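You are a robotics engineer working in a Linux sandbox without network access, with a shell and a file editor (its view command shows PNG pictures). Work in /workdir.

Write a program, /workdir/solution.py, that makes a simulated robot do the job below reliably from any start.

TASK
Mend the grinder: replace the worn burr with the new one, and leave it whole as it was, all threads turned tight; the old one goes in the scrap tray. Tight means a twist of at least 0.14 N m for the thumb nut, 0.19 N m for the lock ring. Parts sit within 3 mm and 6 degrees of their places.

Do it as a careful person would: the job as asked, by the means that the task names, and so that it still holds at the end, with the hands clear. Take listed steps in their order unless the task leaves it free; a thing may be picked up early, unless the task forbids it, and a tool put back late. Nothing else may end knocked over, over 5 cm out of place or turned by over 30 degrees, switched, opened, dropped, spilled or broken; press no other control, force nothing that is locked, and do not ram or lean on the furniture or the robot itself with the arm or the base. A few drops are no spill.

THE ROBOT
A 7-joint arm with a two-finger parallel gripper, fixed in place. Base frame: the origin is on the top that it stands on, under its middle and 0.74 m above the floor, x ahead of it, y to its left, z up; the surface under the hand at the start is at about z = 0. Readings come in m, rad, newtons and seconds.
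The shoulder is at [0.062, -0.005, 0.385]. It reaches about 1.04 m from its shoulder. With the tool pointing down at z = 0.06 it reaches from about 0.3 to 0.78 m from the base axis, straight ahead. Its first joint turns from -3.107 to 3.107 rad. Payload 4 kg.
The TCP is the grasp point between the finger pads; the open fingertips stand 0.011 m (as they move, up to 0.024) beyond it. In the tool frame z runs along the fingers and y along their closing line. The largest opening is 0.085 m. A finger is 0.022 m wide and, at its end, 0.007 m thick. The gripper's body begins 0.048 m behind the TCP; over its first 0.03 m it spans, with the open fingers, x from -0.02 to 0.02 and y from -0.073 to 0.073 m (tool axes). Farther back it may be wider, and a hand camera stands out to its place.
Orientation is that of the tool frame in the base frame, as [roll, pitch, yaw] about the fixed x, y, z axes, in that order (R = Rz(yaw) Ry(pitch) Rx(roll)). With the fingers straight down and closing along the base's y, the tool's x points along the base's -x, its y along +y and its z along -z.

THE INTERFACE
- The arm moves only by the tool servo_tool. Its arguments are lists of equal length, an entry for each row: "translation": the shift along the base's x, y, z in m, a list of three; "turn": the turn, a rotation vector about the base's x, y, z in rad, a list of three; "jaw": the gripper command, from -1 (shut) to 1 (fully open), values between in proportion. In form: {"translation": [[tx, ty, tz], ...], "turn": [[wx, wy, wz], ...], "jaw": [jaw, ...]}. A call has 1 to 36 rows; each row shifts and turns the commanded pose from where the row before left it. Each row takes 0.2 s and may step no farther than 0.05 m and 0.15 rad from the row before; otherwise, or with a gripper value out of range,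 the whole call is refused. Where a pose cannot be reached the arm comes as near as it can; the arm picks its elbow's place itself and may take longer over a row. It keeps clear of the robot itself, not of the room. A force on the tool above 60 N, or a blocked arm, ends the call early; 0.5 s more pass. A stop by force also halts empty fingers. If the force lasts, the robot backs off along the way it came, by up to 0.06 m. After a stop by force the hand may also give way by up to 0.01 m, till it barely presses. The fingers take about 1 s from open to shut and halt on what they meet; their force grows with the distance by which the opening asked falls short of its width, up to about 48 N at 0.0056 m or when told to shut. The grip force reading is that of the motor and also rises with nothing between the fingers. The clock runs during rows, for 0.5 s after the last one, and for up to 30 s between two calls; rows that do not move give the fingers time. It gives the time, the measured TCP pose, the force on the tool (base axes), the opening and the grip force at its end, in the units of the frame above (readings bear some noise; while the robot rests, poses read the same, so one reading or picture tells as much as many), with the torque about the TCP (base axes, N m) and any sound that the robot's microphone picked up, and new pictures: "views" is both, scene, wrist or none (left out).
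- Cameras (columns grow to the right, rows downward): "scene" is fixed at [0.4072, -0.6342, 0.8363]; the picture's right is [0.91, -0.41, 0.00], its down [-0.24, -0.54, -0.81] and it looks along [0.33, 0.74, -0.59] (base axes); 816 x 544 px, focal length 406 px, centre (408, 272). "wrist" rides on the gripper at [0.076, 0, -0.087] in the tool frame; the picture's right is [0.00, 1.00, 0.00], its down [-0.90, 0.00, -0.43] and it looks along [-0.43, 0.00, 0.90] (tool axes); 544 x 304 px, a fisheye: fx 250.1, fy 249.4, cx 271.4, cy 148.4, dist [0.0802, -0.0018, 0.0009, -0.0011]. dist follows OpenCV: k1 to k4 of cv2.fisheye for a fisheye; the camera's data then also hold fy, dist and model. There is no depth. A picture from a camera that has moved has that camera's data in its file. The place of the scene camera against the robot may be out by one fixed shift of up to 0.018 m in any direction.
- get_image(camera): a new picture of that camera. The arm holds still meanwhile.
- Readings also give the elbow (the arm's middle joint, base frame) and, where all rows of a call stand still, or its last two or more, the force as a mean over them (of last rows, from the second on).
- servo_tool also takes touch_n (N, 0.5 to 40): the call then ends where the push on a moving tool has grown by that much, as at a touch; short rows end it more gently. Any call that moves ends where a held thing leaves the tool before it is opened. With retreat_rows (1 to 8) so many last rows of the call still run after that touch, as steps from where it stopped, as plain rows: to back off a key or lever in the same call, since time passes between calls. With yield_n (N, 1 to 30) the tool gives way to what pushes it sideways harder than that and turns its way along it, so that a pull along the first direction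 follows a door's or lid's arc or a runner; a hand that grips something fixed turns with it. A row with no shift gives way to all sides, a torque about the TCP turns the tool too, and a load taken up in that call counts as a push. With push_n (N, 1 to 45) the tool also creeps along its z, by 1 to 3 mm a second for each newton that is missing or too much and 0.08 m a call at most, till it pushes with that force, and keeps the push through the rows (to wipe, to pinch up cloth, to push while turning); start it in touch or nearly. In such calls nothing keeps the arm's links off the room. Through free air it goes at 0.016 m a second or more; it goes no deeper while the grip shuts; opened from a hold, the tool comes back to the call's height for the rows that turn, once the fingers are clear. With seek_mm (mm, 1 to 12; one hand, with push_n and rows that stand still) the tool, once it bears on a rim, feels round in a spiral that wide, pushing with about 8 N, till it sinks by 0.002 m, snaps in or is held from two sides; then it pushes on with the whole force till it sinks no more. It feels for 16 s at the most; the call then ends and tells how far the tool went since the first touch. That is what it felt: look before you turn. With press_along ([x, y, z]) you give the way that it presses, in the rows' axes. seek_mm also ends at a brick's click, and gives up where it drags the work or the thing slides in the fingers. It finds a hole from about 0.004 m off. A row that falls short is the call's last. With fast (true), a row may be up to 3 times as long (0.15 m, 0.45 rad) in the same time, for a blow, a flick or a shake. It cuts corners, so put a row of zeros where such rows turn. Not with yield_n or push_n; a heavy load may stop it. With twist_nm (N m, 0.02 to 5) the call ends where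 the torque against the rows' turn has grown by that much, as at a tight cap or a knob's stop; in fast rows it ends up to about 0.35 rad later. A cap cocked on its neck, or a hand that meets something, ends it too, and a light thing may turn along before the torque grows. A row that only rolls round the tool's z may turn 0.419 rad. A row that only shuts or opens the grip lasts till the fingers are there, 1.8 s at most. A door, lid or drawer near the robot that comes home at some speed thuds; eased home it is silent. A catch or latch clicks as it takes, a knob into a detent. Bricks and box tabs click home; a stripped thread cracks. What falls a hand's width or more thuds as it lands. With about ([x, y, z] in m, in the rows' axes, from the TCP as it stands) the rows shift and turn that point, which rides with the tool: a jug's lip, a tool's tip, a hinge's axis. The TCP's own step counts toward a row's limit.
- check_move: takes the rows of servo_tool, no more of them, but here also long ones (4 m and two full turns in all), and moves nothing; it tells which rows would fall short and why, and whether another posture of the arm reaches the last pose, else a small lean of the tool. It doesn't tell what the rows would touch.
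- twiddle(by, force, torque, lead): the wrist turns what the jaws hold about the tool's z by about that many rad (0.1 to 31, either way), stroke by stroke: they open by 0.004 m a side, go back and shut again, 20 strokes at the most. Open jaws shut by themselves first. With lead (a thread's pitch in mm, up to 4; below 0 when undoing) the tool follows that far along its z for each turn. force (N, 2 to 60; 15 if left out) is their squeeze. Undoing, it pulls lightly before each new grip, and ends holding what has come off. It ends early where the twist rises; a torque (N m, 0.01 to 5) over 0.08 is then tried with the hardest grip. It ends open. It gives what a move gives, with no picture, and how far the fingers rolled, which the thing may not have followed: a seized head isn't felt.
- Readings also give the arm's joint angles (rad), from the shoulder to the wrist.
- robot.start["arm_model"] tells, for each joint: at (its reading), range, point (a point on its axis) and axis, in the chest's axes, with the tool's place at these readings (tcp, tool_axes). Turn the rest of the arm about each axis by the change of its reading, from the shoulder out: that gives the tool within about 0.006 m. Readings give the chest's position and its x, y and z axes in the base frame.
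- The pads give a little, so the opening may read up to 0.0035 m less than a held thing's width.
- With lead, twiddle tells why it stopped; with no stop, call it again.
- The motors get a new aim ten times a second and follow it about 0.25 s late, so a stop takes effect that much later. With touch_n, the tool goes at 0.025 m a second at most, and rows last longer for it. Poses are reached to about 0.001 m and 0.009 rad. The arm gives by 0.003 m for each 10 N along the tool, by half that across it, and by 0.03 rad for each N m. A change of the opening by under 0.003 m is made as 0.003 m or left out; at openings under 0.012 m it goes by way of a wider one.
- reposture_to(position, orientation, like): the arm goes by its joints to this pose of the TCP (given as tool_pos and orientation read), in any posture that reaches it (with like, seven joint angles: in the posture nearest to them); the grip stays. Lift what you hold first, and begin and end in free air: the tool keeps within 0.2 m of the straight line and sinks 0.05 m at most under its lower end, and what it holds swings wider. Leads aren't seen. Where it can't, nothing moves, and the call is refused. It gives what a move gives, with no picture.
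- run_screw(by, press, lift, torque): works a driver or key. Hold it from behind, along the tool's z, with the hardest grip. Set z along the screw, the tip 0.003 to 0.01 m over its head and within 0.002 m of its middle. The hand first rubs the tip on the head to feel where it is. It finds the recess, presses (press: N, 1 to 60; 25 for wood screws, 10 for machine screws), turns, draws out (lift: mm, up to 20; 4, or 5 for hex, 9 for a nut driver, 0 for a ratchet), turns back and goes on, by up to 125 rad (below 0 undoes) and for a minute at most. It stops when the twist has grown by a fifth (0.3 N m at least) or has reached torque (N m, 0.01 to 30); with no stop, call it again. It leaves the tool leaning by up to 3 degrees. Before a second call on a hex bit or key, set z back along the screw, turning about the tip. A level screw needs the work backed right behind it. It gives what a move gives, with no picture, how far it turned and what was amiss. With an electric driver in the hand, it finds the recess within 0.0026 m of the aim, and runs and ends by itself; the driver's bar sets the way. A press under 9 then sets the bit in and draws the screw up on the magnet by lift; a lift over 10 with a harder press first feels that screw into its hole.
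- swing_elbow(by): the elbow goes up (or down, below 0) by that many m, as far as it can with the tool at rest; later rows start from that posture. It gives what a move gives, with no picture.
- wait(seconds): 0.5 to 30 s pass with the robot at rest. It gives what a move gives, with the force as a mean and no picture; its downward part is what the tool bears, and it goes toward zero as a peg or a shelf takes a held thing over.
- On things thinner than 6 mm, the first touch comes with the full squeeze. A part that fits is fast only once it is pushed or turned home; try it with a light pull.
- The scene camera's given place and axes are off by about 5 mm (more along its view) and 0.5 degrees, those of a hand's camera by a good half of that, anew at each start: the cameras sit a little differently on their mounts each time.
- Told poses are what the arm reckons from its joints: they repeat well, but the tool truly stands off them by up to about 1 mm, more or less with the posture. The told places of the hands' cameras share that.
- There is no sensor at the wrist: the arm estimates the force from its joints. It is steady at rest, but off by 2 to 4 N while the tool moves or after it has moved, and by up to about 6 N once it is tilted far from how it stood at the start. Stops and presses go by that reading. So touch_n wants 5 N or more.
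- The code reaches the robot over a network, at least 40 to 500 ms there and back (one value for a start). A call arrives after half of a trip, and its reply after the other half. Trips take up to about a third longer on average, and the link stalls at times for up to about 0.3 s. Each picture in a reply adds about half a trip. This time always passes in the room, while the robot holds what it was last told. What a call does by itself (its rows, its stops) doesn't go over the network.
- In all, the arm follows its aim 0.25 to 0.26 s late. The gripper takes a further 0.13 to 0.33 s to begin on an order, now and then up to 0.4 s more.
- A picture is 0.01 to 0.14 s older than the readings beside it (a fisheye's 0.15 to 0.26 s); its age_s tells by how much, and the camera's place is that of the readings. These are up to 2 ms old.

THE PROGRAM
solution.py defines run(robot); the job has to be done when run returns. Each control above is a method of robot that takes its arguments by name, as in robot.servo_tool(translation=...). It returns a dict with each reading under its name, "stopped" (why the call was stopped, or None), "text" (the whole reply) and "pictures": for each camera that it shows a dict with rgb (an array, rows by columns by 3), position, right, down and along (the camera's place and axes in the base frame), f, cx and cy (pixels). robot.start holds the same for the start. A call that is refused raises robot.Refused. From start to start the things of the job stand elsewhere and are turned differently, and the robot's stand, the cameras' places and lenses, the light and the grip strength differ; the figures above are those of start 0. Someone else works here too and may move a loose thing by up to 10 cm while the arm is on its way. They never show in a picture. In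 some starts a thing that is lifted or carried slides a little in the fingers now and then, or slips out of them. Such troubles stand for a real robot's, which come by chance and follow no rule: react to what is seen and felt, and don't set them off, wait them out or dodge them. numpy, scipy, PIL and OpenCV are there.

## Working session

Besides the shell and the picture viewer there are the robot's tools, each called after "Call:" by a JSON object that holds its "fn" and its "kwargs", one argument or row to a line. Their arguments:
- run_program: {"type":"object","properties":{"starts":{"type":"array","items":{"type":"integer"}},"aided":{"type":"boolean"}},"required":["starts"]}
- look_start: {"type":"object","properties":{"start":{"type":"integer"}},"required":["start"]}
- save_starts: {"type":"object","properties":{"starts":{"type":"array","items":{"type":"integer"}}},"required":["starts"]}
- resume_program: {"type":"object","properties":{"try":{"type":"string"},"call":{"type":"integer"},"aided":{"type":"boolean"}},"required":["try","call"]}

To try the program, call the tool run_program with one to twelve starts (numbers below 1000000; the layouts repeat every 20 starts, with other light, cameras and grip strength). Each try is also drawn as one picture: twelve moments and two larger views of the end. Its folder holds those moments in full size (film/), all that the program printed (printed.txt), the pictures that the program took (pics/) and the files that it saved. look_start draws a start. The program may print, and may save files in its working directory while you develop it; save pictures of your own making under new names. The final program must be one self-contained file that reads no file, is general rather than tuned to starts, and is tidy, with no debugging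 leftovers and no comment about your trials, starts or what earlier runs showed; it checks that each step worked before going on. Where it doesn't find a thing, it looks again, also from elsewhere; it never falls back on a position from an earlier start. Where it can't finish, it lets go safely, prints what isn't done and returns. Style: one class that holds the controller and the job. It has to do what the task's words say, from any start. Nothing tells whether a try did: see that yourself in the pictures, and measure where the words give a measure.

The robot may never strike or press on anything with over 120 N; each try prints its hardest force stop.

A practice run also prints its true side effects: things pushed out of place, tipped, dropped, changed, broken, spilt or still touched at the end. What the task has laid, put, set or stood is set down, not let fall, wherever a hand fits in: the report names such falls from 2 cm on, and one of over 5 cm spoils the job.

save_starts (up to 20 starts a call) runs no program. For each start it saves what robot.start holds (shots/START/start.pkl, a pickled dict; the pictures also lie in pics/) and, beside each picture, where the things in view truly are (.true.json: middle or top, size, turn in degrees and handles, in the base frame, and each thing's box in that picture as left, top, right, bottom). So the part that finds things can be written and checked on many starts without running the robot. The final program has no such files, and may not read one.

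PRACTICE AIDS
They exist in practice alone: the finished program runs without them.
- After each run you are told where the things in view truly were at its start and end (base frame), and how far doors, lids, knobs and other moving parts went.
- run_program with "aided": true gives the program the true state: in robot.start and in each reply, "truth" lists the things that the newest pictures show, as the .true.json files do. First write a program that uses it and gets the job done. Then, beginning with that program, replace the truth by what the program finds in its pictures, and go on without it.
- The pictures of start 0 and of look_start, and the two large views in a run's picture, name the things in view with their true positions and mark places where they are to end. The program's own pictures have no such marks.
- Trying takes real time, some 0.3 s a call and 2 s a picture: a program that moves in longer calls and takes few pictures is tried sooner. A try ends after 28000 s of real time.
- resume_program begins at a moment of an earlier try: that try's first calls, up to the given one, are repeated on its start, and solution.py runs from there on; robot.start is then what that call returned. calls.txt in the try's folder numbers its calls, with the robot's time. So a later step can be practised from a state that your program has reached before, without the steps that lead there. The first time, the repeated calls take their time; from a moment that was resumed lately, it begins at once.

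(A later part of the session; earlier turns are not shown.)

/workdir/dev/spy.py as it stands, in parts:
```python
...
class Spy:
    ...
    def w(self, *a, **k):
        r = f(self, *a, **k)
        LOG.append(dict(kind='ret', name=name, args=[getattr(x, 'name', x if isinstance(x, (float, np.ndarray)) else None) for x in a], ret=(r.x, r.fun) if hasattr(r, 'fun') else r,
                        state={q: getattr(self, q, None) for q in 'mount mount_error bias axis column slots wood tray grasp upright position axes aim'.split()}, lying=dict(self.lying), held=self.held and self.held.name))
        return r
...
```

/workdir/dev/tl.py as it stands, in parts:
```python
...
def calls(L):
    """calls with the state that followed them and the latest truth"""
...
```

```bash
cd /workdir && sed -n 280,297p dev/p2.py; sed -n 1,50p dev/p3.py; cat dev/spy.py rets.py show.py pics.py dev/tl.py
```

```text
        for x, y, radius in ((0.085, 0, 0.03), (-0.05, 0, 0.025), (0, 0.05, 0.025), (0, -0.05, 0.025)):
            centres = place[:2] + x * ahead + y * aside
            clear = np.minimum(self.room_at(centres), self.from_grinder(centres))
            if y:
                clear = np.min([clear] + [length(centres - other) - 0.01 for other in others], 0)
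            cost += 2000 * np.minimum(clear - radius - 0.025, 0) ** 2
        return rolls[cost.argmin()]

    def free_place(self):
        """A place on bare table, in easy reach and away from everything else."""
        others = [foot[:2] for foot in self.lying.values()] + self.cluttered
        margins = [self.room - 0.11, self.from_grinder(self.table) - 0.11, self.from_tray(self.table) - 0.07,
                   0.15 - np.abs(length(self.table - SHOULDER[:2]) - 0.48)]
        margin = np.min(margins + [length(self.table - other) - 0.11 for other in others], 0)
        place, merit = peaks(self.table, 30 * np.minimum(margin, 0) - length(self.table - self.axis), -np.inf, 1, 1)[0]
        if merit < -1.7:
            raise RuntimeError("there is no free place on the table")
        return place

    # Parts on the table

    def lookouts(self, near):
        """Poses to look from: over near first, then in widening rings round it."""
        rings = [near[:2] + radius * unit(angle) for radius, count in ((0.1, 5), (0.24, 8), (0.38, 10))
                 for angle in np.linspace(0, 2 * np.pi, count, endpoint=False)]
        for place in [near[:2]] + [p for p in rings if self.room_at(p)[0] > 0.02]:
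            if 0.2 < length(place - SHOULDER[:2]) < 0.92:
                cramped = self.from_grinder(place) < 0.03 or self.room_at(place)[0] < 0.05
                yield at(place, TRAVEL_HEIGHT if cramped else SEARCH_HEIGHT), self.best_roll(place)

    def spot(self, part, near, half):
        """The foot of the part if the newest picture shows it standing within half of near."""
        places, scores = rim_scores(self.view, near, half, part.rims)
        others = [foot for name, foot in self.lying.items() if name != part.name]
        for place, _ in peaks(places, scores, part.least, 0.01, 6):
            if self.from_grinder(place) > 0 and all(length(place - other[:2]) > 0.025 for other in others):
                return fit_rims(self.view, at(place, near[2]), part.rims)[0]
        return None

    def search(self, part, near):
        """Look for a loose part round near, and note where it stands."""
        for position, roll in self.lookouts(near):
            self.travel(position, roll, look=True)
            for half in (0.015, 0.13):
                foot = self.spot(part, at(position, near[2]), half)
                if foot is not None:
                    self.lying[part.name] = foot
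                    return foot
        raise RuntimeError(f"the {part.name} was not found standing on the table")

    def close_on(self, part, foot):
        """Shut the fingers on a part and measure where it sits in them. False if it is not held."""
        self.set_jaw(part.squeeze, look=True)
        self.held = part
        if not self.holding():
            self.set_jaw(part.opening)
            return False
        seen, score = locate(self.view, foot, 0.003, part.rims)
        self.grasp = ((seen if score > part.least else foot) - self.position) @ self.axes * [1, 0, 1]
        self.lying.pop(part.name, None)
        return True

    def pick(self, part, near):
        """Find a part on the table and lift it. False if it got away."""
        self.jaw = MAX_OPENING
        foot = self.search(part, near)
        roll = self.best_roll(foot, tab_direction(self.view, foot)[0] if part is RING_BURR else None)
        self.jaw = part.opening


# ---- development logging ----
import pickle, traceback, inspect, time
LOG = []
class Spy:
    def __init__(s, r):
        s.r = r; s.Refused = r.Refused; s.start = r.start; s.n = 0; s.rec('start', {}, r.start)
    def rec(s, name, k, o):
        e = {a: b for a, b in o.items() if a != 'pictures'}
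        P = (o.get('pictures') or {}).get('wrist')
        if P is not None: e['pic'] = dict(P, rgb=cv2.imencode('.png', P['rgb'])[1].tobytes())
        st = [f.function for f in inspect.stack(0)[2:14] if f.function not in ('<lambda>', 'w', 'mend', 'run', '<module>', 'follow', 'move', '<genexpr>')]
        LOG.append(dict(e, kind='call', n=s.n, name=name, args=k, stack=st[::-1])); s.n += 1
    def __getattr__(s, name):
        def f(**k):
            o = getattr(s.r, name)(**k); s.rec(name, k, o); return o
        return f
def _wrap(name):
    f = getattr(Mender, name)
    def w(self, *a, **k):
        r = f(self, *a, **k)
        LOG.append(dict(kind='ret', name=name, args=[getattr(x, 'name', x if isinstance(x, (float, np.ndarray)) else None) for x in a], ret=(r.x, r.fun) if hasattr(r, 'fun') else r,
                        state={q: getattr(self, q, None) for q in 'mount mount_error bias axis column slots wood tray grasp upright position axes aim'.split()}, lying=dict(self.lying), held=self.held and self.held.name))
        return r
    setattr(Mender, name, w)
for _n in 'follow look find_grinder calibrate survey spot search close_on pick set_down park find_tray scrap foot_height take_off on_grinder slide insert screw_down fit retrieve'.split():
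    if hasattr(Mender, _n): _wrap(_n)
def run(robot):
    try: Mender(Spy(robot)).mend()
    except Exception: print(traceback.format_exc()[-900:])
    pickle.dump(LOG, open('log.pkl', 'wb'))
from dev.tl import *
np.set_printoptions(precision=1)
for run in sys.argv[1:]:
    C=calls(log(run)); print('==',run)
    for e in C:
        for r in e['rets']:
            if r['name']=='calibrate': print(e['n'],'calib',r['ret'][0]*1000,'res',r['ret'][1][:-7]*.25)
            elif r['name']=='close_on': print(e['n'],'close',r['args'][0],r['ret'],r['state']['grasp']*1000,e['finger_gap'],e['grip_force'])
            elif r['name'] in('slide','insert','fit','on_grinder','screw_down','scrap') or (r['name'] in('pick','park','take_off') and not r['ret']): print(e['n'],r['name'],r['args'][:1],r['ret']*1000 if isinstance(r['ret'],np.ndarray) else r['ret'])
from dev.tl import *
C=calls(log(sys.argv[1])); a=int(sys.argv[2]); b=int(sys.argv[3]); names=sys.argv[4:]
np.set_printoptions(precision=1)
for e in C[a:b]:
    extra=[l for l in e['text'].split('\n') if l and not l.startswith(('chest','elbow','time_s','tool_pos','orient','wrist_f','moment','finger_gap','grip_force','joint','mean force','pic','wrist:'))]
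    ex=' | '.join(extra).replace('the force on the tool changed by as much as was asked','TOUCH').split('; the comm')[0][:170]
    tr=' '.join('%s %s f%.0f t%s y%s'%(n[:4],np.array(e['T'][n]['centre'][:2])*1000,e['T'][n]['foot_top_z'][0]*1000,e['T'][n]['tilt'],e['T'][n]['yaw']) for n in names if n in e['now'])
    rt=[(r['name'],np.array(r['ret'])*1000 if isinstance(r['ret'],(float,np.ndarray)) else r['ret']) for r in e['rets'] if r['name'] not in('follow','look','calibrate')]
    print(e['n'],int(e['time_s']),'>'.join(e['stack'][-3:]),np.array(e['tool_pos'])*1000,'F',np.array(e['wrist_force']),'Mz',e['moment'][2],'g%.1f/%.0f'%(e['finger_gap']*1000,e['grip_force']),'q3 %.2f q7 %.2f'%(e['joint angles'][2],e['joint angles'][6]),tr,ex,' '.join(f'{a}={b}' for a,b in rt))
from dev.tl import *
L=[]
for a in sys.argv[2:]:
    run,ns=a.split(':'); C=calls(log(run))
    for n in ns.split(','):
        e=C[int(n)]
        if 'pic' not in e: print('no pic',run,n); continue
        im=view(e)['rgb']; im=im.copy() if sys.argv[1]=='f' else cv2.resize(im[70:270,172:372],None,fx=2,fy=2,interpolation=cv2.INTER_CUBIC)
        cv2.putText(im,f'{run[4:]}:{n} '+'>'.join(e['stack'][-2:]),(3,12),0,.4,(0,255,0)); L.append(im)
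mont(L,'v/a.png',3 if sys.argv[1]=='f' else 4)
import pickle,glob,sys
sys.path.insert(0,'/workdir/dev'); sys.path.insert(0,'/workdir')
from p1 import *
from mont import mont
np.set_printoptions(precision=2,suppress=True,linewidth=220)
def load(f,gap=.085):
    P=pickle.load(open(f,'rb')); v=make_view(P); R=Rotation.from_euler('xyz',P['orientation']).as_matrix()
    v=masked(v,[P['tool_pos']+c@R.T for c in finger_solids(gap)])
    v['T']={t['name']:dict(t,centre=t.get('centre',t.get('top'))) for t in P.get('truth') or []}; v['tcp']=np.array(P['tool_pos']); v['tool']=R
    return v
def u8(a): return np.uint8(np.clip(a,0,255))
def log(run): return pickle.load(open(f'/workdir/runs/{run}/log.pkl','rb'))
def calls(L):
    """calls with the state that followed them and the latest truth"""
    out=[]; T={}; st=None
    for i,e in enumerate(L):
        if e['kind']=='call':
            now={t['name']:dict(t,centre=t.get('centre',t.get('top'))) for t in e.get('truth') or []}
            T=dict(T,**now); e['T']=T; e['now']=now; e['st']=st; e['rets']=[]; out.append(e)
        else:
            st=e['state']; out[-1]['rets'].append(e)
    return out
def view(e,err=None):
    P=dict(e['pic'],rgb=cv2.imdecode(np.frombuffer(e['pic']['rgb'],np.uint8),1)); v=make_view(P); st=e['st'] or {}
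    R=Rotation.from_euler('xyz',e['orientation']).as_matrix(); p=np.array(e['tool_pos'])
    if st.get('mount') is not None: R=v['axes']@st['mount'][1].T; p=v['position']-R@st['mount'][0]
    v['clear']=np.pad(v['clear'][2:-24,14:-14],((2,24),(14,14)))
    w=masked(remounted(v,st.get('mount_error',np.zeros(6)) if err is None else err),[p+c@R.T for c in finger_solids(e['finger_gap'])])
    return dict(w,tcp=p,tool=R,rgb=P['rgb'],told=dict(v,clear=w['clear']))
TN={'lid':'hopper lid','hopper':'bean hopper','feeder':'bean feeder'}
```

```bash
cd /workdir && ls runs/ | tail -20; python rets.py runs/014_start0 runs/014_start2 2>&1 | cut -c1-200 | head -120
```

```text
010_start14
010_start17
010_start19
010_start2
010_start3
010_start5
010_start7
010_start8
011_start0
011_start2
012_start0
012_start2
013_start0
013_start2
014_start0
014_start13
014_start19
014_start2
014_start7
014_start8
Traceback (most recent call last):
  File "/workdir/rets.py", line 4, in <module>
    C=calls(log(run)); print('==',run)
            ~~~^^^^^
  File "/workdir/dev/tl.py", line 12, in log
    def log(run): return pickle.load(open(f'/workdir/runs/{run}/log.pkl','rb'))
                                     ~~~~^^^^^^^^^^^^^^^^^^^^^^^^^^^^^^^^^^^^^
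FileNotFoundError: [Errno 2] No such file or directory: '/workdir/runs/runs/014_start0/log.pkl'
```

```bash
cd /workdir && python rets.py 014_start0 014_start2 2>&1 | cut -c1-200 | head -120
```

```text
== 014_start0
9 calib [ -0.5   0.3   4.4  -1.1   3.2   1.6 389.5 119.4   0. ] res [-0.1  0.3 -0.2  0.1  0.3  0.3  0.  -0.2  0.1 -0.  -0.1 -0.7]
18 close lid True [-0.9  0.  39.1] 0.018 47.7
32 close hopper True [-0.1  0.  55.5] 0.0576 29.6
85 close lock ring True [ 0.4  0.  36.1] 0.0592 22.5
99 close ring burr True [-0.6  0.  39.6] 0.0464 46.6
116 calib [ -0.9   0.5   7.1  -0.9   5.4   2.4 389.4 120.1   0. ] res [-0.1 -0.   0.1  0.  -0.   0.1  0.  -0.2  0.2  0.3 -0.2 -0.1]
209 close thumb nut True [ 0.7  0.  25.2] 0.022 48.0
223 close feeder True [-0.4 -0.  26.2] 0.0204 47.6
237 close worn burr True [-0.1  0.  42.1] 0.0204 48.1
247 scrap ['worn burr'] True
252 close new burr True [-0.1  0.  41.8] 0.0208 47.8
255 slide [] [-0.  -0.2  0. ]
265 insert ['new burr'] True
267 fit ['new burr'] True
273 close feeder True [ 0.2  0.  25.6] 0.0204 47.6
276 slide [] [-0.  -0.1  0. ]
286 insert ['feeder'] True
288 fit ['feeder'] True
294 close thumb nut True [-0.2  0.  26.4] 0.022 47.9
297 slide [] [ 0.1 -0.   0. ]
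306 insert ['thumb nut'] True
381 screw_down ['thumb nut'] False
381 fit ['thumb nut'] False
385 on_grinder ['thumb nut'] [389.6 119.7 169. ]
478 close thumb nut True [ 0.2  0.  25.8] 0.022 47.9
481 slide [] [0.2 0.  0. ]
489 insert ['thumb nut'] True
564 screw_down ['thumb nut'] False
564 fit ['thumb nut'] False
568 on_grinder ['thumb nut'] [389.6 119.9 169. ]
661 close thumb nut True [ 0.3  0.  25.9] 0.0216 47.7
664 slide [] [0.1 0.  0. ]
680 insert ['thumb nut'] True
756 screw_down ['thumb nut'] False
756 fit ['thumb nut'] False
760 on_grinder ['thumb nut'] [389.7 119.9 169. ]
853 close thumb nut True [ 0.6  0.  25.3] 0.0216 47.8
856 slide [] [0.1 0.  0. ]
945 insert ['thumb nut'] True
1031 screw_down ['thumb nut'] True
1033 fit ['thumb nut'] True
1039 close ring burr True [-0.9  0.  38.7] 0.046 47.0
1043 slide [] [ 0.1 -0.1  0. ]
1140 insert ['ring burr'] False
1140 fit ['ring burr'] False
1153 close ring burr True [-0.3  0.  38.7] 0.046 47.1
1157 slide [] [ 0.1 -0.1  0. ]
1254 insert ['ring burr'] False
1254 fit ['ring burr'] False
1267 close ring burr True [-1.5  0.  38.7] 0.046 47.0
1271 slide [] [ 0.  -0.1  0. ]
1368 insert ['ring burr'] False
1368 fit ['ring burr'] False
1381 close ring burr True [-0.4  0.  38.3] 0.046 46.8
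1385 slide [] [ 0.  -0.1  0. ]
1482 insert ['ring burr'] False
1482 fit ['ring burr'] False
1495 close ring burr True [-0.3  0.  39. ] 0.046 47.8
1499 slide [] [ 0.1 -0.   0. ]
1598 insert ['ring burr'] False
1598 fit ['ring burr'] False
1611 close ring burr True [-0.9  0.  38.5] 0.046 47.4
1615 slide [] [ 0.3 -0.2  0. ]
1714 insert ['ring burr'] False
1714 fit ['ring burr'] False
== 014_start2
9 calib [  4.2  -0.1  -2.2  -0.1   4.8   1.4 438.9 269.6  -0. ] res [-0.2 -0.1  0.2  0.2 -0.1 -0.1  0.8 -0.  -0.1  0.2 -0.1 -0.1]
18 close lid True [ 0.5  0.  39.2] 0.018 43.4
32 close hopper True [ 0.3 -0.  56.4] 0.0569 16.7
79 close lock ring True [ 0.7  0.  36.3] 0.0587 16.8
93 close ring burr True [-0.2  0.  39.8] 0.0461 43.0
110 calib [  4.5   0.3  -3.9   0.8   3.3   0.8 438.8 270.   -0. ] res [-0.  -0.   0.2  0.1 -0.2 -0.3  0.3  0.  -0.1 -0.  -0.   0.1]
205 close thumb nut True [ 0.3  0.  25.5] 0.0216 43.7
219 close feeder True [-0.  -0.  26.3] 0.0205 43.8
233 close worn burr True [ 0.1 -0.  42.3] 0.0205 43.8
243 scrap ['worn burr'] True
248 pick ['new burr'] False
254 close new burr True [-0.9  0.  42.3] 0.0209 43.9
257 slide [] [-0.1 -0.3  0. ]
267 insert ['new burr'] True
269 fit ['new burr'] True
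275 close feeder True [-0.3  0.  26. ] 0.0205 44.4
278 slide [] [ 0.1 -0.2  0. ]
288 insert ['feeder'] True
290 fit ['feeder'] True
296 close thumb nut True [ 0.2  0.  25.9] 0.0216 43.9
299 slide [] [0.3 0.2 0. ]
308 insert ['thumb nut'] True
394 screw_down ['thumb nut'] True
396 fit ['thumb nut'] True
402 close ring burr True [ 0.5  0.  39. ] 0.0461 43.2
406 slide [] [ 0.1 -0.2  0. ]
416 insert ['ring burr'] True
418 fit ['ring burr'] True
424 close lock ring True [ 0.1  0.  36.3] 0.0587 17.1
427 slide [] [0.4 0.5 0. ]
436 insert ['lock ring'] True
472 screw_down ['lock ring'] True
474 fit ['lock ring'] True
480 close hopper True [ 0.7  0.  56.2] 0.0569 16.9
483 slide [] [-2.4 -0.6  0. ]
492 insert ['hopper'] True
494 fit ['hopper'] True
500 close lid True [ 0.2  0.  38.7] 0.018 44.0
503 slide [] [ 0.2 -0.4  0. ]
512 insert ['lid'] True
514 fit ['lid'] True
```

```bash
cd /workdir && python show.py 014_start0 304 385 'thumb nut' | cut -c1-260
```

```text
304 714 insert>lower>shift [390.  120.1 203. ] F [-1.1 -0.3  4.6] Mz -0.01 g22.0/48 q3 -0.22 q7 1.05 thum [390. 120.] f176 t0 y38.0  
305 716 insert>lower>shift [390.  120.1 203. ] F [-0.1  0.2  0.1] Mz 0.0 g22.0/48 q3 -0.22 q7 1.05 thum [390. 120.] f176 t0 y38.0 stopped in row 4: TOUCH 
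306 717 fit>insert>look [390.  120.1 203. ] F [-0.1  0.2 -0.4] Mz 0.0 g22.0/48 q3 -0.22 q7 1.05 thum [390. 120.] f176 t0 y38.0  insert=True
307 723 deliver>fit>screw_down [390.1 119.8 202.5] F [1.1 1.1 0.3] Mz -0.06 g22.0/48 q3 0.43 q7 -0.89 thum [390. 120.] f176 t0 y-99.0  
308 724 screw_down>stroke>set_jaw [390.  119.7 202.5] F [0.8 0.9 0.1] Mz -0.05 g32.4/0 q3 0.43 q7 -0.89 thum [390. 120.] f176 t0 y-99.0  
309 726 fit>screw_down>stroke [390.1 119.7 202.6] F [0.8 0.9 0.1] Mz -0.04 g32.4/0 q3 0.43 q7 -0.89 thum [390. 120.] f176 t0 y-99.0  
310 729 fit>screw_down>stroke [389.6 120.6 201.8] F [-0.2  0.9  0.3] Mz -0.09 g32.4/0 q3 -0.23 q7 1.02 thum [390. 120.] f176 t0 y-99.0  foot_height=176.11347921651847
311 730 screw_down>stroke>set_jaw [390.  120.7 202. ] F [ 0.9 -0.7  0.6] Mz -0.09 g21.6/48 q3 -0.23 q7 1.03 thum [390. 120.] f176 t0 y-99.0  
312 735 fit>screw_down>stroke [390.2 119.6 201.6] F [ 1.6 -3.4 -0.1] Mz -0.11 g21.6/48 q3 0.44 q7 -0.88 thum [390. 120.] f175 t0 y124.0  
313 737 screw_down>stroke>set_jaw [390.1 119.6 201.5] F [-0.5  0.9  0.1] Mz -0.16 g32.4/0 q3 0.44 q7 -0.89 thum [390. 120.] f175 t0 y124.0  
314 738 fit>screw_down>stroke [389.3 119.9 202.6] F [-0.3  1.2 -1.4] Mz -0.19 g32.4/0 q3 0.44 q7 -0.89 thum [390. 120.] f175 t0 y124.0  
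315 741 fit>screw_down>stroke [390.1 120.5 202.4] F [-0.6  0.6 -1. ] Mz -0.06 g32.4/0 q3 -0.25 q7 1.02 thum [390. 120.] f175 t0 y124.0  foot_height=175.91629091614757
316 743 screw_down>stroke>set_jaw [390.  120.6 202.5] F [-0.8  0.  -1. ] Mz -0.05 g21.6/47 q3 -0.25 q7 1.02 thum [390. 120.] f175 t0 y124.0  
317 748 fit>screw_down>stroke [390.  119.7 202.1] F [ 3.  -0.3 -0.3] Mz -0.11 g21.6/48 q3 0.43 q7 -0.90 thum [390. 120.] f175 t0 y-15.0  
318 749 screw_down>stroke>set_jaw [389.6 120.7 202.6] F [ 1.4  1.  -0.7] Mz -0.17 g32.4/0 q3 0.43 q7 -0.90 thum [390. 120.] f175 t0 y-15.0  
319 750 fit>screw_down>stroke [389.6 120.6 202.5] F [ 1.3  1.  -0.6] Mz -0.17 g32.4/0 q3 0.43 q7 -0.90 thum [390. 120.] f175 t0 y-15.0  
320 753 fit>screw_down>stroke [389.5 120.3 202.7] F [-0.6 -0.2 -1.1] Mz 0.03 g32.4/0 q3 -0.23 q7 1.03 thum [390. 120.] f175 t0 y-15.0  foot_height=175.25098711299577
321 755 screw_down>stroke>set_jaw [389.8 120.4 202.9] F [ 0.7 -0.2 -0.7] Mz 0.01 g22.0/48 q3 -0.23 q7 1.03 thum [390. 120.] f175 t0 y-15.0  
322 760 fit>screw_down>stroke [390.  119.6 202.5] F [ 3.3 -2.3 -0.1] Mz -0.1 g22.0/48 q3 0.42 q7 -0.90 thum [390. 120.] f175 t0 y-152.0  
323 761 screw_down>stroke>set_jaw [389.  120.2 202.5] F [0.4 0.1 0.5] Mz -0.14 g32.8/0 q3 0.42 q7 -0.90 thum [390. 120.] f175 t0 y-152.0  
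324 762 fit>screw_down>stroke [389.1 120.1 202.4] F [0.4 0.  0.4] Mz -0.14 g32.8/0 q3 0.42 q7 -0.90 thum [390. 120.] f175 t0 y-152.0  
325 765 fit>screw_down>stroke [389.7 120.3 202.5] F [-0.1  0.3 -0.5] Mz -0.08 g32.8/0 q3 -0.24 q7 1.03 thum [390. 120.] f175 t0 y-152.0  foot_height=174.76047704474686
326 767 screw_down>stroke>set_jaw [389.7 120.4 202.6] F [-0.2  0.2 -0.2] Mz -0.08 g21.2/48 q3 -0.24 q7 1.02 thum [390. 120.] f175 t0 y-152.0  
327 772 fit>screw_down>stroke [389.9 120.  202.1] F [ 2.9 -1.   0.7] Mz -0.08 g21.2/48 q3 0.43 q7 -0.88 thum [390. 120.] f174 t0 y70.0  
328 773 screw_down>stroke>set_jaw [389.4 120.8 202.8] F [ 0.3 -0.3 -0.9] Mz -0.15 g32.4/0 q3 0.43 q7 -0.89 thum [390. 120.] f174 t0 y70.0  
329 774 fit>screw_down>stroke [389.5 120.7 202.7] F [ 0.3 -0.3 -0.9] Mz -0.15 g32.4/0 q3 0.43 q7 -0.89 thum [390. 120.] f174 t0 y70.0  
330 778 fit>screw_down>stroke [390.1 120.5 202.6] F [-0.9  1.6 -0.1] Mz -0.16 g32.4/0 q3 -0.25 q7 1.01 thum [390. 120.] f174 t0 y70.0  foot_height=173.966556966385
331 780 screw_down>stroke>set_jaw [389.7 120.5 202.6] F [-0.4  1.6  0.5] Mz -0.16 g22.0/48 q3 -0.25 q7 1.01 thum [390. 120.] f174 t0 y70.0  
332 785 fit>screw_down>stroke [390.  120.  202.1] F [ 2.4 -1.2 -0.5] Mz -0.17 g22.0/48 q3 0.42 q7 -0.90 thum [390. 120.] f174 t0 y-68.0  
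333 786 screw_down>stroke>set_jaw [389.1 120.3 202.4] F [-0.6 -1.6 -0.6] Mz -0.2 g32.8/0 q3 0.42 q7 -0.90 thum [390. 120.] f174 t0 y-68.0  
334 787 fit>screw_down>stroke [389.1 120.2 202.4] F [-0.7 -1.7 -0.6] Mz -0.2 g32.8/0 q3 0.42 q7 -0.90 thum [390. 120.] f174 t0 y-68.0  
335 791 fit>screw_down>stroke [389.6 119.9 202.3] F [ 0.1  0.4 -0.4] Mz -0.09 g32.8/0 q3 -0.24 q7 1.03 thum [390. 120.] f174 t0 y-68.0  foot_height=173.80558405807784
336 792 screw_down>stroke>set_jaw [389.7 119.9 202.4] F [ 0.3  0.5 -0.1] Mz -0.1 g21.6/48 q3 -0.24 q7 1.03 thum [390. 120.] f174 t0 y-68.0  
337 797 fit>screw_down>stroke [389.8 119.7 202. ] F [0.6 0.6 0. ] Mz -0.18 g21.6/48 q3 0.44 q7 -0.88 thum [390. 120.] f173 t0 y155.0  
338 798 screw_down>stroke>set_jaw [389.8 119.7 201.9] F [ 0.   0.5 -0.5] Mz -0.17 g32.4/0 q3 0.44 q7 -0.88 thum [390. 120.] f173 t0 y155.0  
339 799 fit>screw_down>stroke [389.8 119.7 202. ] F [ 0.   0.5 -0.4] Mz -0.17 g32.4/0 q3 0.44 q7 -0.88 thum [390. 120.] f173 t0 y155.0  
340 803 fit>screw_down>stroke [389.7 120.1 202.7] F [-0.3  1.  -0.2] Mz -0.1 g32.4/0 q3 -0.25 q7 1.03 thum [390. 120.] f173 t0 y155.0  foot_height=173.11890735227166
341 805 screw_down>stroke>set_jaw [390.  120.3 203.2] F [0.6 0.8 0.3] Mz -0.1 g21.6/48 q3 -0.25 q7 1.03 thum [390. 120.] f173 t0 y155.0  
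342 810 fit>screw_down>stroke [390.3 119.7 202.8] F [ 2.5 -0.6 -1.3] Mz -0.13 g21.6/48 q3 0.43 q7 -0.89 thum [390. 120.] f173 t0 y17.0  
343 811 screw_down>stroke>set_jaw [389.6 121.  202.5] F [ 0.8 -1.2 -1.1] Mz -0.12 g32.4/0 q3 0.43 q7 -0.90 thum [390. 120.] f173 t0 y17.0  
344 812 fit>screw_down>stroke [389.7 121.  202.5] F [ 0.8 -1.2 -1. ] Mz -0.12 g32.4/0 q3 0.43 q7 -0.90 thum [390. 120.] f173 t0 y17.0  
345 816 fit>screw_down>stroke [389.8 120.2 202.8] F [-0.2 -0.1 -0.3] Mz -0.08 g32.4/0 q3 -0.22 q7 1.04 thum [390. 120.] f173 t0 y17.0  foot_height=173.1405070078039
346 818 screw_down>stroke>set_jaw [389.8 120.3 202.9] F [-1.3  0.1  0.2] Mz -0.07 g22.0/48 q3 -0.22 q7 1.04 thum [390. 120.] f173 t0 y17.0  
347 822 fit>screw_down>stroke [390.2 119.6 202.5] F [ 1.6 -2.9  0.2] Mz -0.09 g22.0/48 q3 0.43 q7 -0.90 thum [390. 120.] f172 t0 y-121.0  
348 823 screw_down>stroke>set_jaw [389.3 120.7 202.3] F [0.4 1.3 0.4] Mz -0.16 g32.4/0 q3 0.42 q7 -0.89 thum [390. 120.] f172 t0 y-121.0  
349 824 fit>screw_down>stroke [389.5 120.7 202.3] F [0.4 1.2 0.5] Mz -0.15 g32.4/0 q3 0.42 q7 -0.89 thum [390. 120.] f172 t0 y-121.0  
350 828 fit>screw_down>stroke [390.1 120.4 203.1] F [ 0.3  0.3 -0.6] Mz -0.1 g32.4/0 q3 -0.23 q7 1.03 thum [390. 120.] f172 t0 y-121.0  foot_height=171.9790661264787
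351 830 screw_down>stroke>set_jaw [390.  120.5 203. ] F [-0.6  0.7  0.2] Mz -0.11 g21.2/48 q3 -0.23 q7 1.02 thum [390. 120.] f172 t0 y-121.0  
352 834 fit>screw_down>stroke [390.2 120.  202.5] F [ 2.6 -0.7 -0.7] Mz -0.04 g21.2/48 q3 0.44 q7 -0.90 thum [390. 120.] f172 t0 y102.0  
353 835 screw_down>stroke>set_jaw [389.2 120.9 203.1] F [0.9 0.9 0.1] Mz -0.04 g32.4/0 q3 0.44 q7 -0.89 thum [390. 120.] f172 t0 y102.0  
354 836 fit>screw_down>stroke [389.3 120.8 203.1] F [0.8 0.8 0. ] Mz -0.05 g32.4/0 q3 0.44 q7 -0.89 thum [390. 120.] f172 t0 y102.0  
355 840 fit>screw_down>stroke [389.4 120.5 202.6] F [-0.9  0.1  0.2] Mz -0.04 g32.4/0 q3 -0.23 q7 1.04 thum [390. 120.] f172 t0 y102.0  foot_height=171.55648987583118
356 842 screw_down>stroke>set_jaw [389.7 120.5 202.7] F [0.1 0.8 0.3] Mz -0.04 g22.0/48 q3 -0.23 q7 1.04 thum [390. 120.] f172 t0 y102.0  
357 846 fit>screw_down>stroke [390.1 119.7 202.2] F [ 2.8 -1.2  0.2] Mz -0.08 g22.0/48 q3 0.43 q7 -0.90 thum [390. 120.] f171 t0 y-36.0  
358 847 screw_down>stroke>set_jaw [388.9 120.3 202.8] F [-0.7  0.7  0.8] Mz -0.05 g32.4/0 q3 0.42 q7 -0.90 thum [390. 120.] f171 t0 y-36.0  
359 849 fit>screw_down>stroke [389.1 120.2 202.7] F [-0.6  0.7  0.9] Mz -0.05 g32.4/0 q3 0.42 q7 -0.90 thum [390. 120.] f171 t0 y-36.0  
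360 852 fit>screw_down>stroke [389.7 120.5 202.5] F [ 0.1 -0.1  0.2] Mz -0.16 g32.4/0 q3 -0.23 q7 1.02 thum [390. 120.] f171 t0 y-36.0  foot_height=171.41660324167714
361 854 screw_down>stroke>set_jaw [389.9 120.6 202.6] F [ 0.6 -0.4  0.2] Mz -0.16 g21.6/48 q3 -0.23 q7 1.02 thum [390. 120.] f171 t0 y-36.0  
362 859 fit>screw_down>stroke [390.  119.7 202.5] F [ 1.8 -3.3  0.2] Mz -0.14 g21.6/48 q3 0.44 q7 -0.87 thum [390. 120.] f171 t0 y-172.0  
363 860 screw_down>stroke>set_jaw [389.5 120.9 202.3] F [-0.6  1.4  0.4] Mz -0.14 g32.4/0 q3 0.44 q7 -0.87 thum [390. 120.] f171 t0 y-172.0  
364 861 fit>screw_down>stroke [389.5 120.9 202.3] F [-0.7  1.4  0.4] Mz -0.14 g32.4/0 q3 0.44 q7 -0.87 thum [390. 120.] f171 t0 y-172.0  
365 865 fit>screw_down>stroke [389.9 120.5 203.1] F [-0.6  0.4  0.2] Mz -0.13 g32.4/0 q3 -0.24 q7 1.02 thum [390. 120.] f171 t0 y-172.0  foot_height=170.94409981579736
366 866 screw_down>stroke>set_jaw [389.9 120.5 203.1] F [-0.6  0.4  0.2] Mz -0.13 g22.0/48 q3 -0.24 q7 1.02 thum [390. 120.] f171 t0 y-172.0  
367 871 fit>screw_down>stroke [390.1 119.6 202.5] F [ 1.3 -1.7  0.1] Mz -0.1 g21.6/47 q3 0.43 q7 -0.89 thum [390. 120.] f170 t0 y50.0  
368 873 screw_down>stroke>set_jaw [389.6 120.8 202.5] F [ 0.1 -0.6  0.3] Mz -0.11 g32.4/0 q3 0.43 q7 -0.89 thum [390. 120.] f170 t0 y50.0  
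369 874 fit>screw_down>stroke [389.7 120.8 202.5] F [ 0.1 -0.6  0.3] Mz -0.1 g32.4/0 q3 0.43 q7 -0.89 thum [390. 120.] f170 t0 y50.0  
370 877 fit>screw_down>stroke [389.7 120.5 203.2] F [-0.7  0.8  0.4] Mz -0.19 g32.4/0 q3 -0.23 q7 1.04 thum [390. 120.] f170 t0 y50.0  foot_height=169.92967444420552
371 879 screw_down>stroke>set_jaw [390.  120.5 203.3] F [ 0.4 -0.4 -0.2] Mz -0.19 g22.0/48 q3 -0.23 q7 1.04 thum [390. 120.] f170 t0 y50.0  
372 885 fit>screw_down>stroke [389.9 119.9 202.8] F [ 3.3 -0.5 -1.2] Mz -0.05 g21.6/48 q3 0.42 q7 -0.90 thum [390. 120.] f170 t0 y-88.0  
373 886 screw_down>stroke>set_jaw [389.4 120.5 202.4] F [-1.7  0.5 -1. ] Mz -0.1 g32.4/0 q3 0.42 q7 -0.90 thum [390. 120.] f170 t0 y-88.0  
374 887 fit>screw_down>stroke [389.6 120.6 202.6] F [-1.8  0.5 -1. ] Mz -0.1 g32.4/0 q3 0.42 q7 -0.89 thum [390. 120.] f170 t0 y-88.0  
375 891 fit>screw_down>stroke [389.6 120.5 202.4] F [-0.8  0.2 -0.3] Mz -0.11 g32.4/0 q3 -0.24 q7 1.03 thum [390. 120.] f170 t0 y-88.0  foot_height=169.8209826834482
376 893 screw_down>stroke>set_jaw [389.9 120.6 202.6] F [0.3 0.2 0.4] Mz -0.14 g21.6/48 q3 -0.24 q7 1.03 thum [390. 120.] f170 t0 y-88.0  
377 897 fit>screw_down>stroke [390.2 119.6 202.1] F [ 2.9 -1.9  1.6] Mz -0.1 g21.6/47 q3 0.44 q7 -0.89 thum [390. 120.] f169 t0 y134.0  
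378 898 screw_down>stroke>set_jaw [389.8 120.9 202.2] F [-0.4  0.3 -0.3] Mz -0.12 g32.4/0 q3 0.43 q7 -0.89 thum [390. 120.] f169 t0 y134.0  
379 899 fit>screw_down>stroke [389.9 120.9 202.2] F [-0.4  0.3 -0.2] Mz -0.13 g32.4/0 q3 0.43 q7 -0.89 thum [390. 120.] f169 t0 y134.0  
380 903 fit>screw_down>stroke [390.  120.1 203. ] F [-0.2  0.  -0.3] Mz -0.1 g32.4/0 q3 -0.23 q7 1.04 thum [390. 120.] f169 t0 y134.0  foot_height=169.2842401550489
381 905 screw_down>stroke>set_jaw [389.3 120.6 205.2] F [-3.   0.6  7. ] Mz -0.11 g0.0/38 q3 -0.23 q7 1.04 thum [390. 120.] f169 t0 y133.0  screw_down=False fit=False
382 907 over_grinder>travel>rise [389.4 120.3 337.1] F [-0.4  1.1 -1.4] Mz -0.12 g85.3/0 q3 -0.29 q7 1.13 thum [390. 120.] f169 t0 y133.0  
383 908 on_grinder>over_grinder>travel [389.8 120.4 333.8] F [0.5 1.3 0.1] Mz 0.0 g85.3/0 q3 -0.29 q7 1.13 thum [390. 120.] f169 t0 y133.0  
384 912 deliver>retrieve>on_grinder [389.5 120.  247.9] F [-0.7 -0.7 -1.2] Mz -0.03 g85.3/0 q3 0.08 q7 -0.76 thum [390. 120.] f169 t0 y133.0  
```

```bash
cd /workdir && python show.py 014_start0 117 212 'thumb nut' | cut -c1-200 | awk 'NR%4==0 || NR>70'; python - <<'E'
from dev.tl import *
C=calls(log('014_start0'))
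for n in (312,314,317,319): 
    a=C[n]['args']; print(n,len(a['translation']),a['translation'][0],a['turn'][0],{k:v for k,v in a.items() if k not in('translation','turn','jaw')})
print(C[317]['text'])
E
sed -n 317,319p runs/014_start0/calls.txt | cut -c1-400
```

```text
120 280 take_off>surround>ease_down [389.5 120.8 197.8] F [ 0.6 -0.1  0.4] Mz 0.16 g48.0/0 q3 0.62 q7 -0.74 thum [390. 120.] f169 t0 y0.0  
124 286 take_off>unscrew>stroke [390.3 119.7 195. ] F [-1.1 -0.8  0.1] Mz 0.06 g32.8/0 q3 0.61 q7 -0.73 thum [390. 120.] f169 t0 y0.0  foot_height=168.8286777433788
128 295 take_off>unscrew>stroke [389.8 120.5 195.3] F [-0.4 -0.2  1.6] Mz 0.05 g32.8/0 q3 -0.08 q7 1.14 thum [390. 120.] f169 t0 y137.0  
132 306 unscrew>stroke>set_jaw [389.7 120.2 194.2] F [-0.4  0.7 -0.7] Mz -0.05 g32.4/0 q3 -0.07 q7 1.15 thum [390. 120.] f170 t0 y-85.0  
136 316 take_off>unscrew>stroke [389.8 120.  195. ] F [-1.1 -0.1  1.6] Mz -0.02 g21.6/48 q3 -0.08 q7 1.15 thum [390. 120.] f170 t0 y53.0  
140 324 unscrew>stroke>set_jaw [389.5 120.  194.7] F [-1.  -0.3  0.2] Mz -0.02 g22.0/48 q3 0.62 q7 -0.72 thum [390. 120.] f170 t0 y53.0  
144 335 take_off>unscrew>stroke [390.1 119.9 194.9] F [-0.1  1.3 -0.7] Mz -0.11 g32.8/0 q3 0.61 q7 -0.72 thum [390. 120.] f171 t0 y-170.0  foot_height=170.68339428016557
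148 344 take_off>unscrew>stroke [390.1 120.2 194.6] F [ 0.1 -1.  -0.4] Mz -0.02 g32.4/0 q3 -0.06 q7 1.16 thum [390. 120.] f171 t0 y-32.0  
152 355 unscrew>stroke>set_jaw [389.9 120.  195. ] F [ 0.3  0.5 -0.5] Mz -0.2 g32.8/0 q3 -0.07 q7 1.15 thum [390. 120.] f172 t0 y105.0  
156 366 take_off>unscrew>stroke [390.  119.6 195.2] F [-0.6 -0.4 -1.1] Mz -0.08 g21.6/48 q3 -0.06 q7 1.16 thum [390. 120.] f172 t0 y-118.0  
160 373 unscrew>stroke>set_jaw [389.8 119.9 194.8] F [-1.2  0.2 -0.6] Mz -0.13 g22.0/48 q3 0.61 q7 -0.72 thum [390. 120.] f172 t0 y-118.0  
164 384 take_off>unscrew>stroke [390.5 120.2 194.9] F [-0.6  0.  -0.5] Mz -0.1 g32.4/0 q3 0.62 q7 -0.71 thum [390. 120.] f173 t0 y20.0  foot_height=172.4133272386665
168 393 take_off>unscrew>stroke [390.  119.9 194.5] F [-1.2  0.8 -0.5] Mz -0.07 g32.4/0 q3 -0.06 q7 1.17 thum [390. 120.] f173 t0 y158.0  
172 404 unscrew>stroke>set_jaw [389.9 120.3 194.4] F [-0.5  0.4 -1.6] Mz -0.05 g32.0/0 q3 -0.07 q7 1.14 thum [390. 120.] f174 t0 y-64.0  
176 415 take_off>unscrew>stroke [389.9 120.2 194.6] F [-0.2  0.8 -0.1] Mz -0.07 g22.0/47 q3 -0.06 q7 1.15 thum [390. 120.] f174 t0 y73.0  
180 422 unscrew>stroke>set_jaw [390.  119.8 194.4] F [-2.5  0.  -1.2] Mz -0.01 g21.2/48 q3 0.60 q7 -0.73 thum [390. 120.] f174 t0 y73.0  
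184 433 take_off>unscrew>stroke [390.3 120.2 194.5] F [-0.2  1.2  0.3] Mz -0.05 g32.8/0 q3 0.61 q7 -0.71 thum [390. 120.] f175 t0 y-150.0  foot_height=174.79339124280864
187 441 take_off>unscrew>shift [389.9 120.  195. ] F [-1.8  0.2  0.4] Mz -0.07 g22.0/48 q3 -0.07 q7 1.16 thum [390. 120.] f175 t0 y-13.0 stopped in row 4: TOUCH 
188 442 remove>take_off>unscrew [389.9 120.  195.1] F [  1.5   1.5 -14.4] Mz -0.07 g22.0/48 q3 -0.07 q7 1.16 thum [390. 120.] f175 t0 y-13.0  
189 444 unscrew>stroke>set_jaw [389.9 120.  195. ] F [-1.8  0.3  0.4] Mz -0.09 g32.4/0 q3 -0.07 q7 1.15 thum [390. 120.] f175 t0 y-13.0  
190 445 take_off>unscrew>stroke [389.8 120.1 201.6] F [-0.4  0.2 -1.1] Mz -0.22 g32.4/0 q3 -0.07 q7 1.16 thum [390. 120.] f175 t0 y-13.0  
191 448 take_off>unscrew>stroke [390.  120.2 201.8] F [0.3 0.7 0.2] Mz -0.17 g32.4/0 q3 0.60 q7 -0.75 thum [390. 120.] f175 t0 y-13.0  foot_height=175.18054180097138
192 450 unscrew>stroke>set_jaw [389.9 120.1 201.9] F [-0.3  0.1  0.2] Mz -0.15 g21.6/48 q3 0.60 q7 -0.75 thum [390. 120.] f175 t0 y-13.0  
193 455 take_off>unscrew>stroke [390.  119.9 202.4] F [ 0.4 -0.4  2.1] Mz -0.17 g21.6/48 q3 -0.08 q7 1.16 thum [390. 120.] f176 t0 y124.0  
194 456 take_off>unscrew>shift [390.  119.9 202.4] F [ 1.3  0.1 -0.7] Mz -0.13 g21.6/48 q3 -0.08 q7 1.15 thum [390. 120.] f176 t0 y124.0 stopped in row 5: TOUCH 
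195 458 remove>take_off>unscrew [390.  119.9 202.4] F [ 0.8 -0.1  2. ] Mz -0.14 g21.6/48 q3 -0.08 q7 1.15 thum [390. 120.] f176 t0 y124.0  
196 459 unscrew>stroke>set_jaw [390.  119.9 201.1] F [ 1.   0.  -0.7] Mz -0.12 g32.4/0 q3 -0.08 q7 1.15 thum [390. 120.] f176 t0 y124.0  
197 460 take_off>unscrew>stroke [390.1 119.9 201.2] F [ 0.8 -1.3 -0.4] Mz -0.1 g32.4/0 q3 -0.08 q7 1.16 thum [390. 120.] f176 t0 y124.0  
198 463 take_off>unscrew>stroke [390.1 120.3 201.1] F [-0.3 -0.4 -0.3] Mz -0.13 g32.4/0 q3 0.58 q7 -0.76 thum [390. 120.] f176 t0 y124.0  foot_height=175.44841269972318
199 465 unscrew>stroke>set_jaw [389.9 120.1 201.2] F [-0.9 -0.8 -0.1] Mz -0.14 g21.6/47 q3 0.58 q7 -0.76 thum [390. 120.] f176 t0 y124.0  
200 470 take_off>unscrew>stroke [390.  119.8 201.6] F [ 0.4 -1.4  1.4] Mz -0.16 g21.6/48 q3 -0.09 q7 1.14 thum [390. 120.] f176 t0 y-98.0  
201 471 take_off>unscrew>shift [390.  119.8 201.6] F [ 0.6 -1.1  0.9] Mz -0.14 g21.6/48 q3 -0.09 q7 1.14 thum [390. 120.] f176 t0 y-98.0 stopped in row 4: TOUCH 
202 472 remove>take_off>unscrew [390.  119.8 201.6] F [ 0.6 -1.1  0.8] Mz -0.14 g21.6/48 q3 -0.09 q7 1.14 thum [390. 120.] f176 t0 y-98.0  
203 474 unscrew>stroke>set_jaw [390.  119.8 201.6] F [ 0.7 -0.9  0.8] Mz -0.15 g32.4/0 q3 -0.09 q7 1.14 thum [390. 120.] f176 t0 y-98.0  
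204 475 take_off>unscrew>stroke [390.1 119.7 201.6] F [0.  0.4 0.5] Mz -0.16 g32.4/0 q3 -0.09 q7 1.15 thum [390. 120.] f176 t0 y-98.0  
205 478 take_off>unscrew>stroke [389.5 119.7 202.1] F [-1.   0.5  0.4] Mz -0.06 g32.4/0 q3 0.58 q7 -0.77 thum [390. 120.] f176 t0 y-98.0  foot_height=175.53319510951033
206 480 unscrew>stroke>set_jaw [389.7 119.9 202.1] F [-0.1  2.   0.2] Mz -0.05 g22.0/48 q3 0.58 q7 -0.77 thum [390. 120.] f176 t0 y-98.0  
207 485 take_off>unscrew>stroke [390.  119.7 202.5] F [-0.3 -0.5  0.2] Mz -0.16 g22.0/47 q3 -0.09 q7 1.14 thum [390. 120.] f176 t0 y39.0  
208 487 take_off>unscrew>shift [390.  120.  206.7] F [-0.4 -0.8 -0.9] Mz -0.26 g22.0/48 q3 -0.10 q7 1.14 thum [390. 120.] f181 t0 y39.0  
209 488 take_off>close_on>set_jaw [389.9 119.9 206.6] F [-0.4 -0.8 -0.7] Mz -0.27 g22.0/48 q3 -0.10 q7 1.14 thum [390. 120.] f181 t0 y39.0  close_on=True
210 490 remove>take_off>shift [389.6 120.1 219.2] F [-0.9  0.  -0.1] Mz -0.23 g22.0/48 q3 -0.10 q7 1.14 thum [390. 120.] f193 t0 y39.0  take_off=True
211 492 park>travel>rise [389.8 119.8 329.7] F [ 0.8  0.9 -0.8] Mz -0.16 g22.0/48 q3 -0.13 q7 1.18 thum [390. 120.] f304 t0 y40.0  
312 18 [0.0, 0.0, -2.6525823848655428e-05] [0.0, 0.0, -0.1333333] {'views': 'none', 'twist_nm': 0.22}
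314 1 [0.0, 0.0, 0.00029450092838731456] [0.0, 0.0, -0.0069785] {'views': 'none'}
317 18 [0.0, 0.0, -2.6525823848655428e-05] [0.0, 0.0, -0.1333333] {'views': 'none', 'twist_nm': 0.22}
319 1 [0.0, 0.0, 0.0002872966730531057] [0.0, 0.0, 0.0005846] {'views': 'none'}
time_s: 748.0
tool_pos: [0.39, 0.1197, 0.2021]
orientation: [3.14, -0.005, -0.857]
wrist_force: [3.0, -0.3, -0.3]
moment: [-0.06, 0.07, -0.11]
finger_gap: 0.0216
grip_force: 47.5
joint angles: [0.675, 0.435, 0.431, 2.126, -0.293, 0.635, -0.899]
elbow: [0.2042, 0.1079, 0.765]
joints allow a turn about the tool's z of: [3.142, -5.411]
chest position: [0.0, -0.0001, 0.3848]
chest axes: [[1.0, 0.0, 0.0], [0.0, 1.0, 0.0], [0.0, 0.0, 1.0]]
317 748.0 s servo_tool
318 749.4 s servo_tool
319 750.5 s servo_tool
```

```bash
cd /workdir && cat > t1.py <<'E'
from dev.tl import *
X=[];Y=[];XT={3:[],4:[]};YT=[]
for run in ('014_start0','014_start2','014_start7','014_start13','014_start19'):
    C=calls(log(run))
    for a,e in zip(C,C[1:]):
        if e['name']!='servo_tool' or e['stopped'] or a['stopped'] or 'travel' not in e['stack'][-1:]: continue
        t=np.array(e['args']['translation']); w=np.array(e['args']['turn'])
        d=np.array(e['tool_pos'])-a['tool_pos']
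        X+=list(t.round(4).sum(0)-t.sum(0)); Y+=list(d-t.sum(0))
        R0=Rotation.from_euler('xyz',a['orientation']);R1=Rotation.from_euler('xyz',e['orientation'])
        def comp(w):
            R=R0
            for x in w: R=Rotation.from_rotvec(x)*R
            return R
        Rr=comp(w); YT+=list((R1*Rr.inv()).as_rotvec())
        for k in XT: XT[k]+=list((comp(w.round(k))*Rr.inv()).as_rotvec())
X=np.array(X);Y=np.array(Y); ok=abs(Y)<.003
print(len(X),X.std(),Y[ok].std(),np.polyfit(X[ok],Y[ok],1,cov=True))
YT=np.array(YT);ok=abs(YT)<.03
for k in XT:
    x=np.array(XT[k]); p,c=np.polyfit(x[ok],YT[ok],1,cov=True); print(k,x.std(),YT[ok].std(),p[0],c[0,0]**.5)
E
python t1.py; python rets.py 014_start7 014_start8 014_start13 014_start19 | grep -v -e 'close ' -e slide -e '^[0-9]* fit' | cut -c1-150
```

```text
720 0.00015295082027143067 0.000497787597522228 (array([ 0.46, -0.  ]), array([[ 0.01, -0.  ],
       [-0.  ,  0.  ]]))
3 0.001660017398374235 0.003168615569473511 0.0690851621341464 0.07118853419852789
4 0.00016996336024122343 0.003168615569473511 1.0698783157415959 0.6946014651220987
== 014_start7
9 calib [ -1.8  -1.7   2.1   1.2  -1.2  -0.2 540.2 170.1   0. ] res [-0.6  0.   0.7  0.2 -0.1 -0.1  0.5 -0.2  0.   0.2 -0.2 -0.1]
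99 park ['ring burr'] False
103 on_grinder ['ring burr'] [539.9 170.6 132. ]
126 calib [ -1.5  -1.5   4.6  -0.3  -1.9  -0.2 540.  170.2   0. ] res [-0.6  0.1 -0.   0.2  1.   0.   0.   0.1  0.2 -0.3 -0.4 -0.2]
257 scrap ['worn burr'] True
275 insert ['new burr'] True
296 insert ['feeder'] True
316 insert ['thumb nut'] True
402 screw_down ['thumb nut'] True
511 insert ['ring burr'] False
627 insert ['ring burr'] False
742 insert ['ring burr'] False
856 insert ['ring burr'] False
970 insert ['ring burr'] False
1085 insert ['ring burr'] False
== 014_start8
9 calib [ -0.9   2.   -1.8  -1.5  -1.   -0.2 488.5 118.5  -0. ] res [-0.1  0.   0.2  1.3  0.  -0.2  0.6 -0.1 -0.1  0.1 -0.2 -0.1]
114 calib [ -1.    2.7   1.   -0.9  -1.2  -0.6 488.8 118.6  -0. ] res [-0.1 -0.2  0.   0.2 -0.1 -0.2  0.2  0.4 -0.1 -0.1  0.1 -0. ]
245 scrap ['worn burr'] True
263 insert ['new burr'] True
284 insert ['feeder'] True
304 insert ['thumb nut'] True
385 screw_down ['thumb nut'] True
494 insert ['ring burr'] False
608 insert ['ring burr'] False
734 insert ['ring burr'] False
852 insert ['ring burr'] False
966 insert ['ring burr'] False
== 014_start13
9 calib [ -0.8  -1.    1.    1.2   2.5   1.3 389.9 169.2   0. ] res [-0.3 -0.2  0.1  0.2 -0.1 -0.   0.2 -0.   0.1  0.2 -0.1 -0.1]
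109 calib [ -0.8  -0.9   0.5   0.4   2.2   1.  390.  169.5   0. ] res [-0.1  0.  -0.3 -0.1  0.1  0.2 -0.   0.3  0.3 -0.4  0.1 -0. ]
241 scrap ['worn burr'] True
273 insert ['new burr'] True
294 insert ['feeder'] True
313 insert ['thumb nut'] True
394 screw_down ['thumb nut'] True
416 insert ['ring burr'] True
436 insert ['lock ring'] True
467 screw_down ['lock ring'] True
487 insert ['hopper'] True
507 insert ['lid'] True
== 014_start19
9 calib [  -1.6    3.9    2.2   -2.4    3.9    1.9  205.3 -586.1   -0. ] res [ 0.5 -0.   0.  -0.1 -0.3 -0.1  0.   0.  -0.3  0.   0.1  0.4]
110 calib [  -1.7    4.4    3.2   -1.6    4.5    2.1  205.3 -586.4   -0. ] res [ 0.5  0.3 -0.1 -0.2  0.   0.1 -0.  -0.2 -0.1 -0.   0.   0.1]
241 scrap ['worn burr'] True
273 insert ['new burr'] True
294 insert ['feeder'] True
314 insert ['thumb nut'] True
410 screw_down ['thumb nut'] True
432 insert ['ring burr'] True
452 insert ['lock ring'] True
488 screw_down ['lock ring'] True
509 insert ['hopper'] True
529 insert ['lid'] True
```

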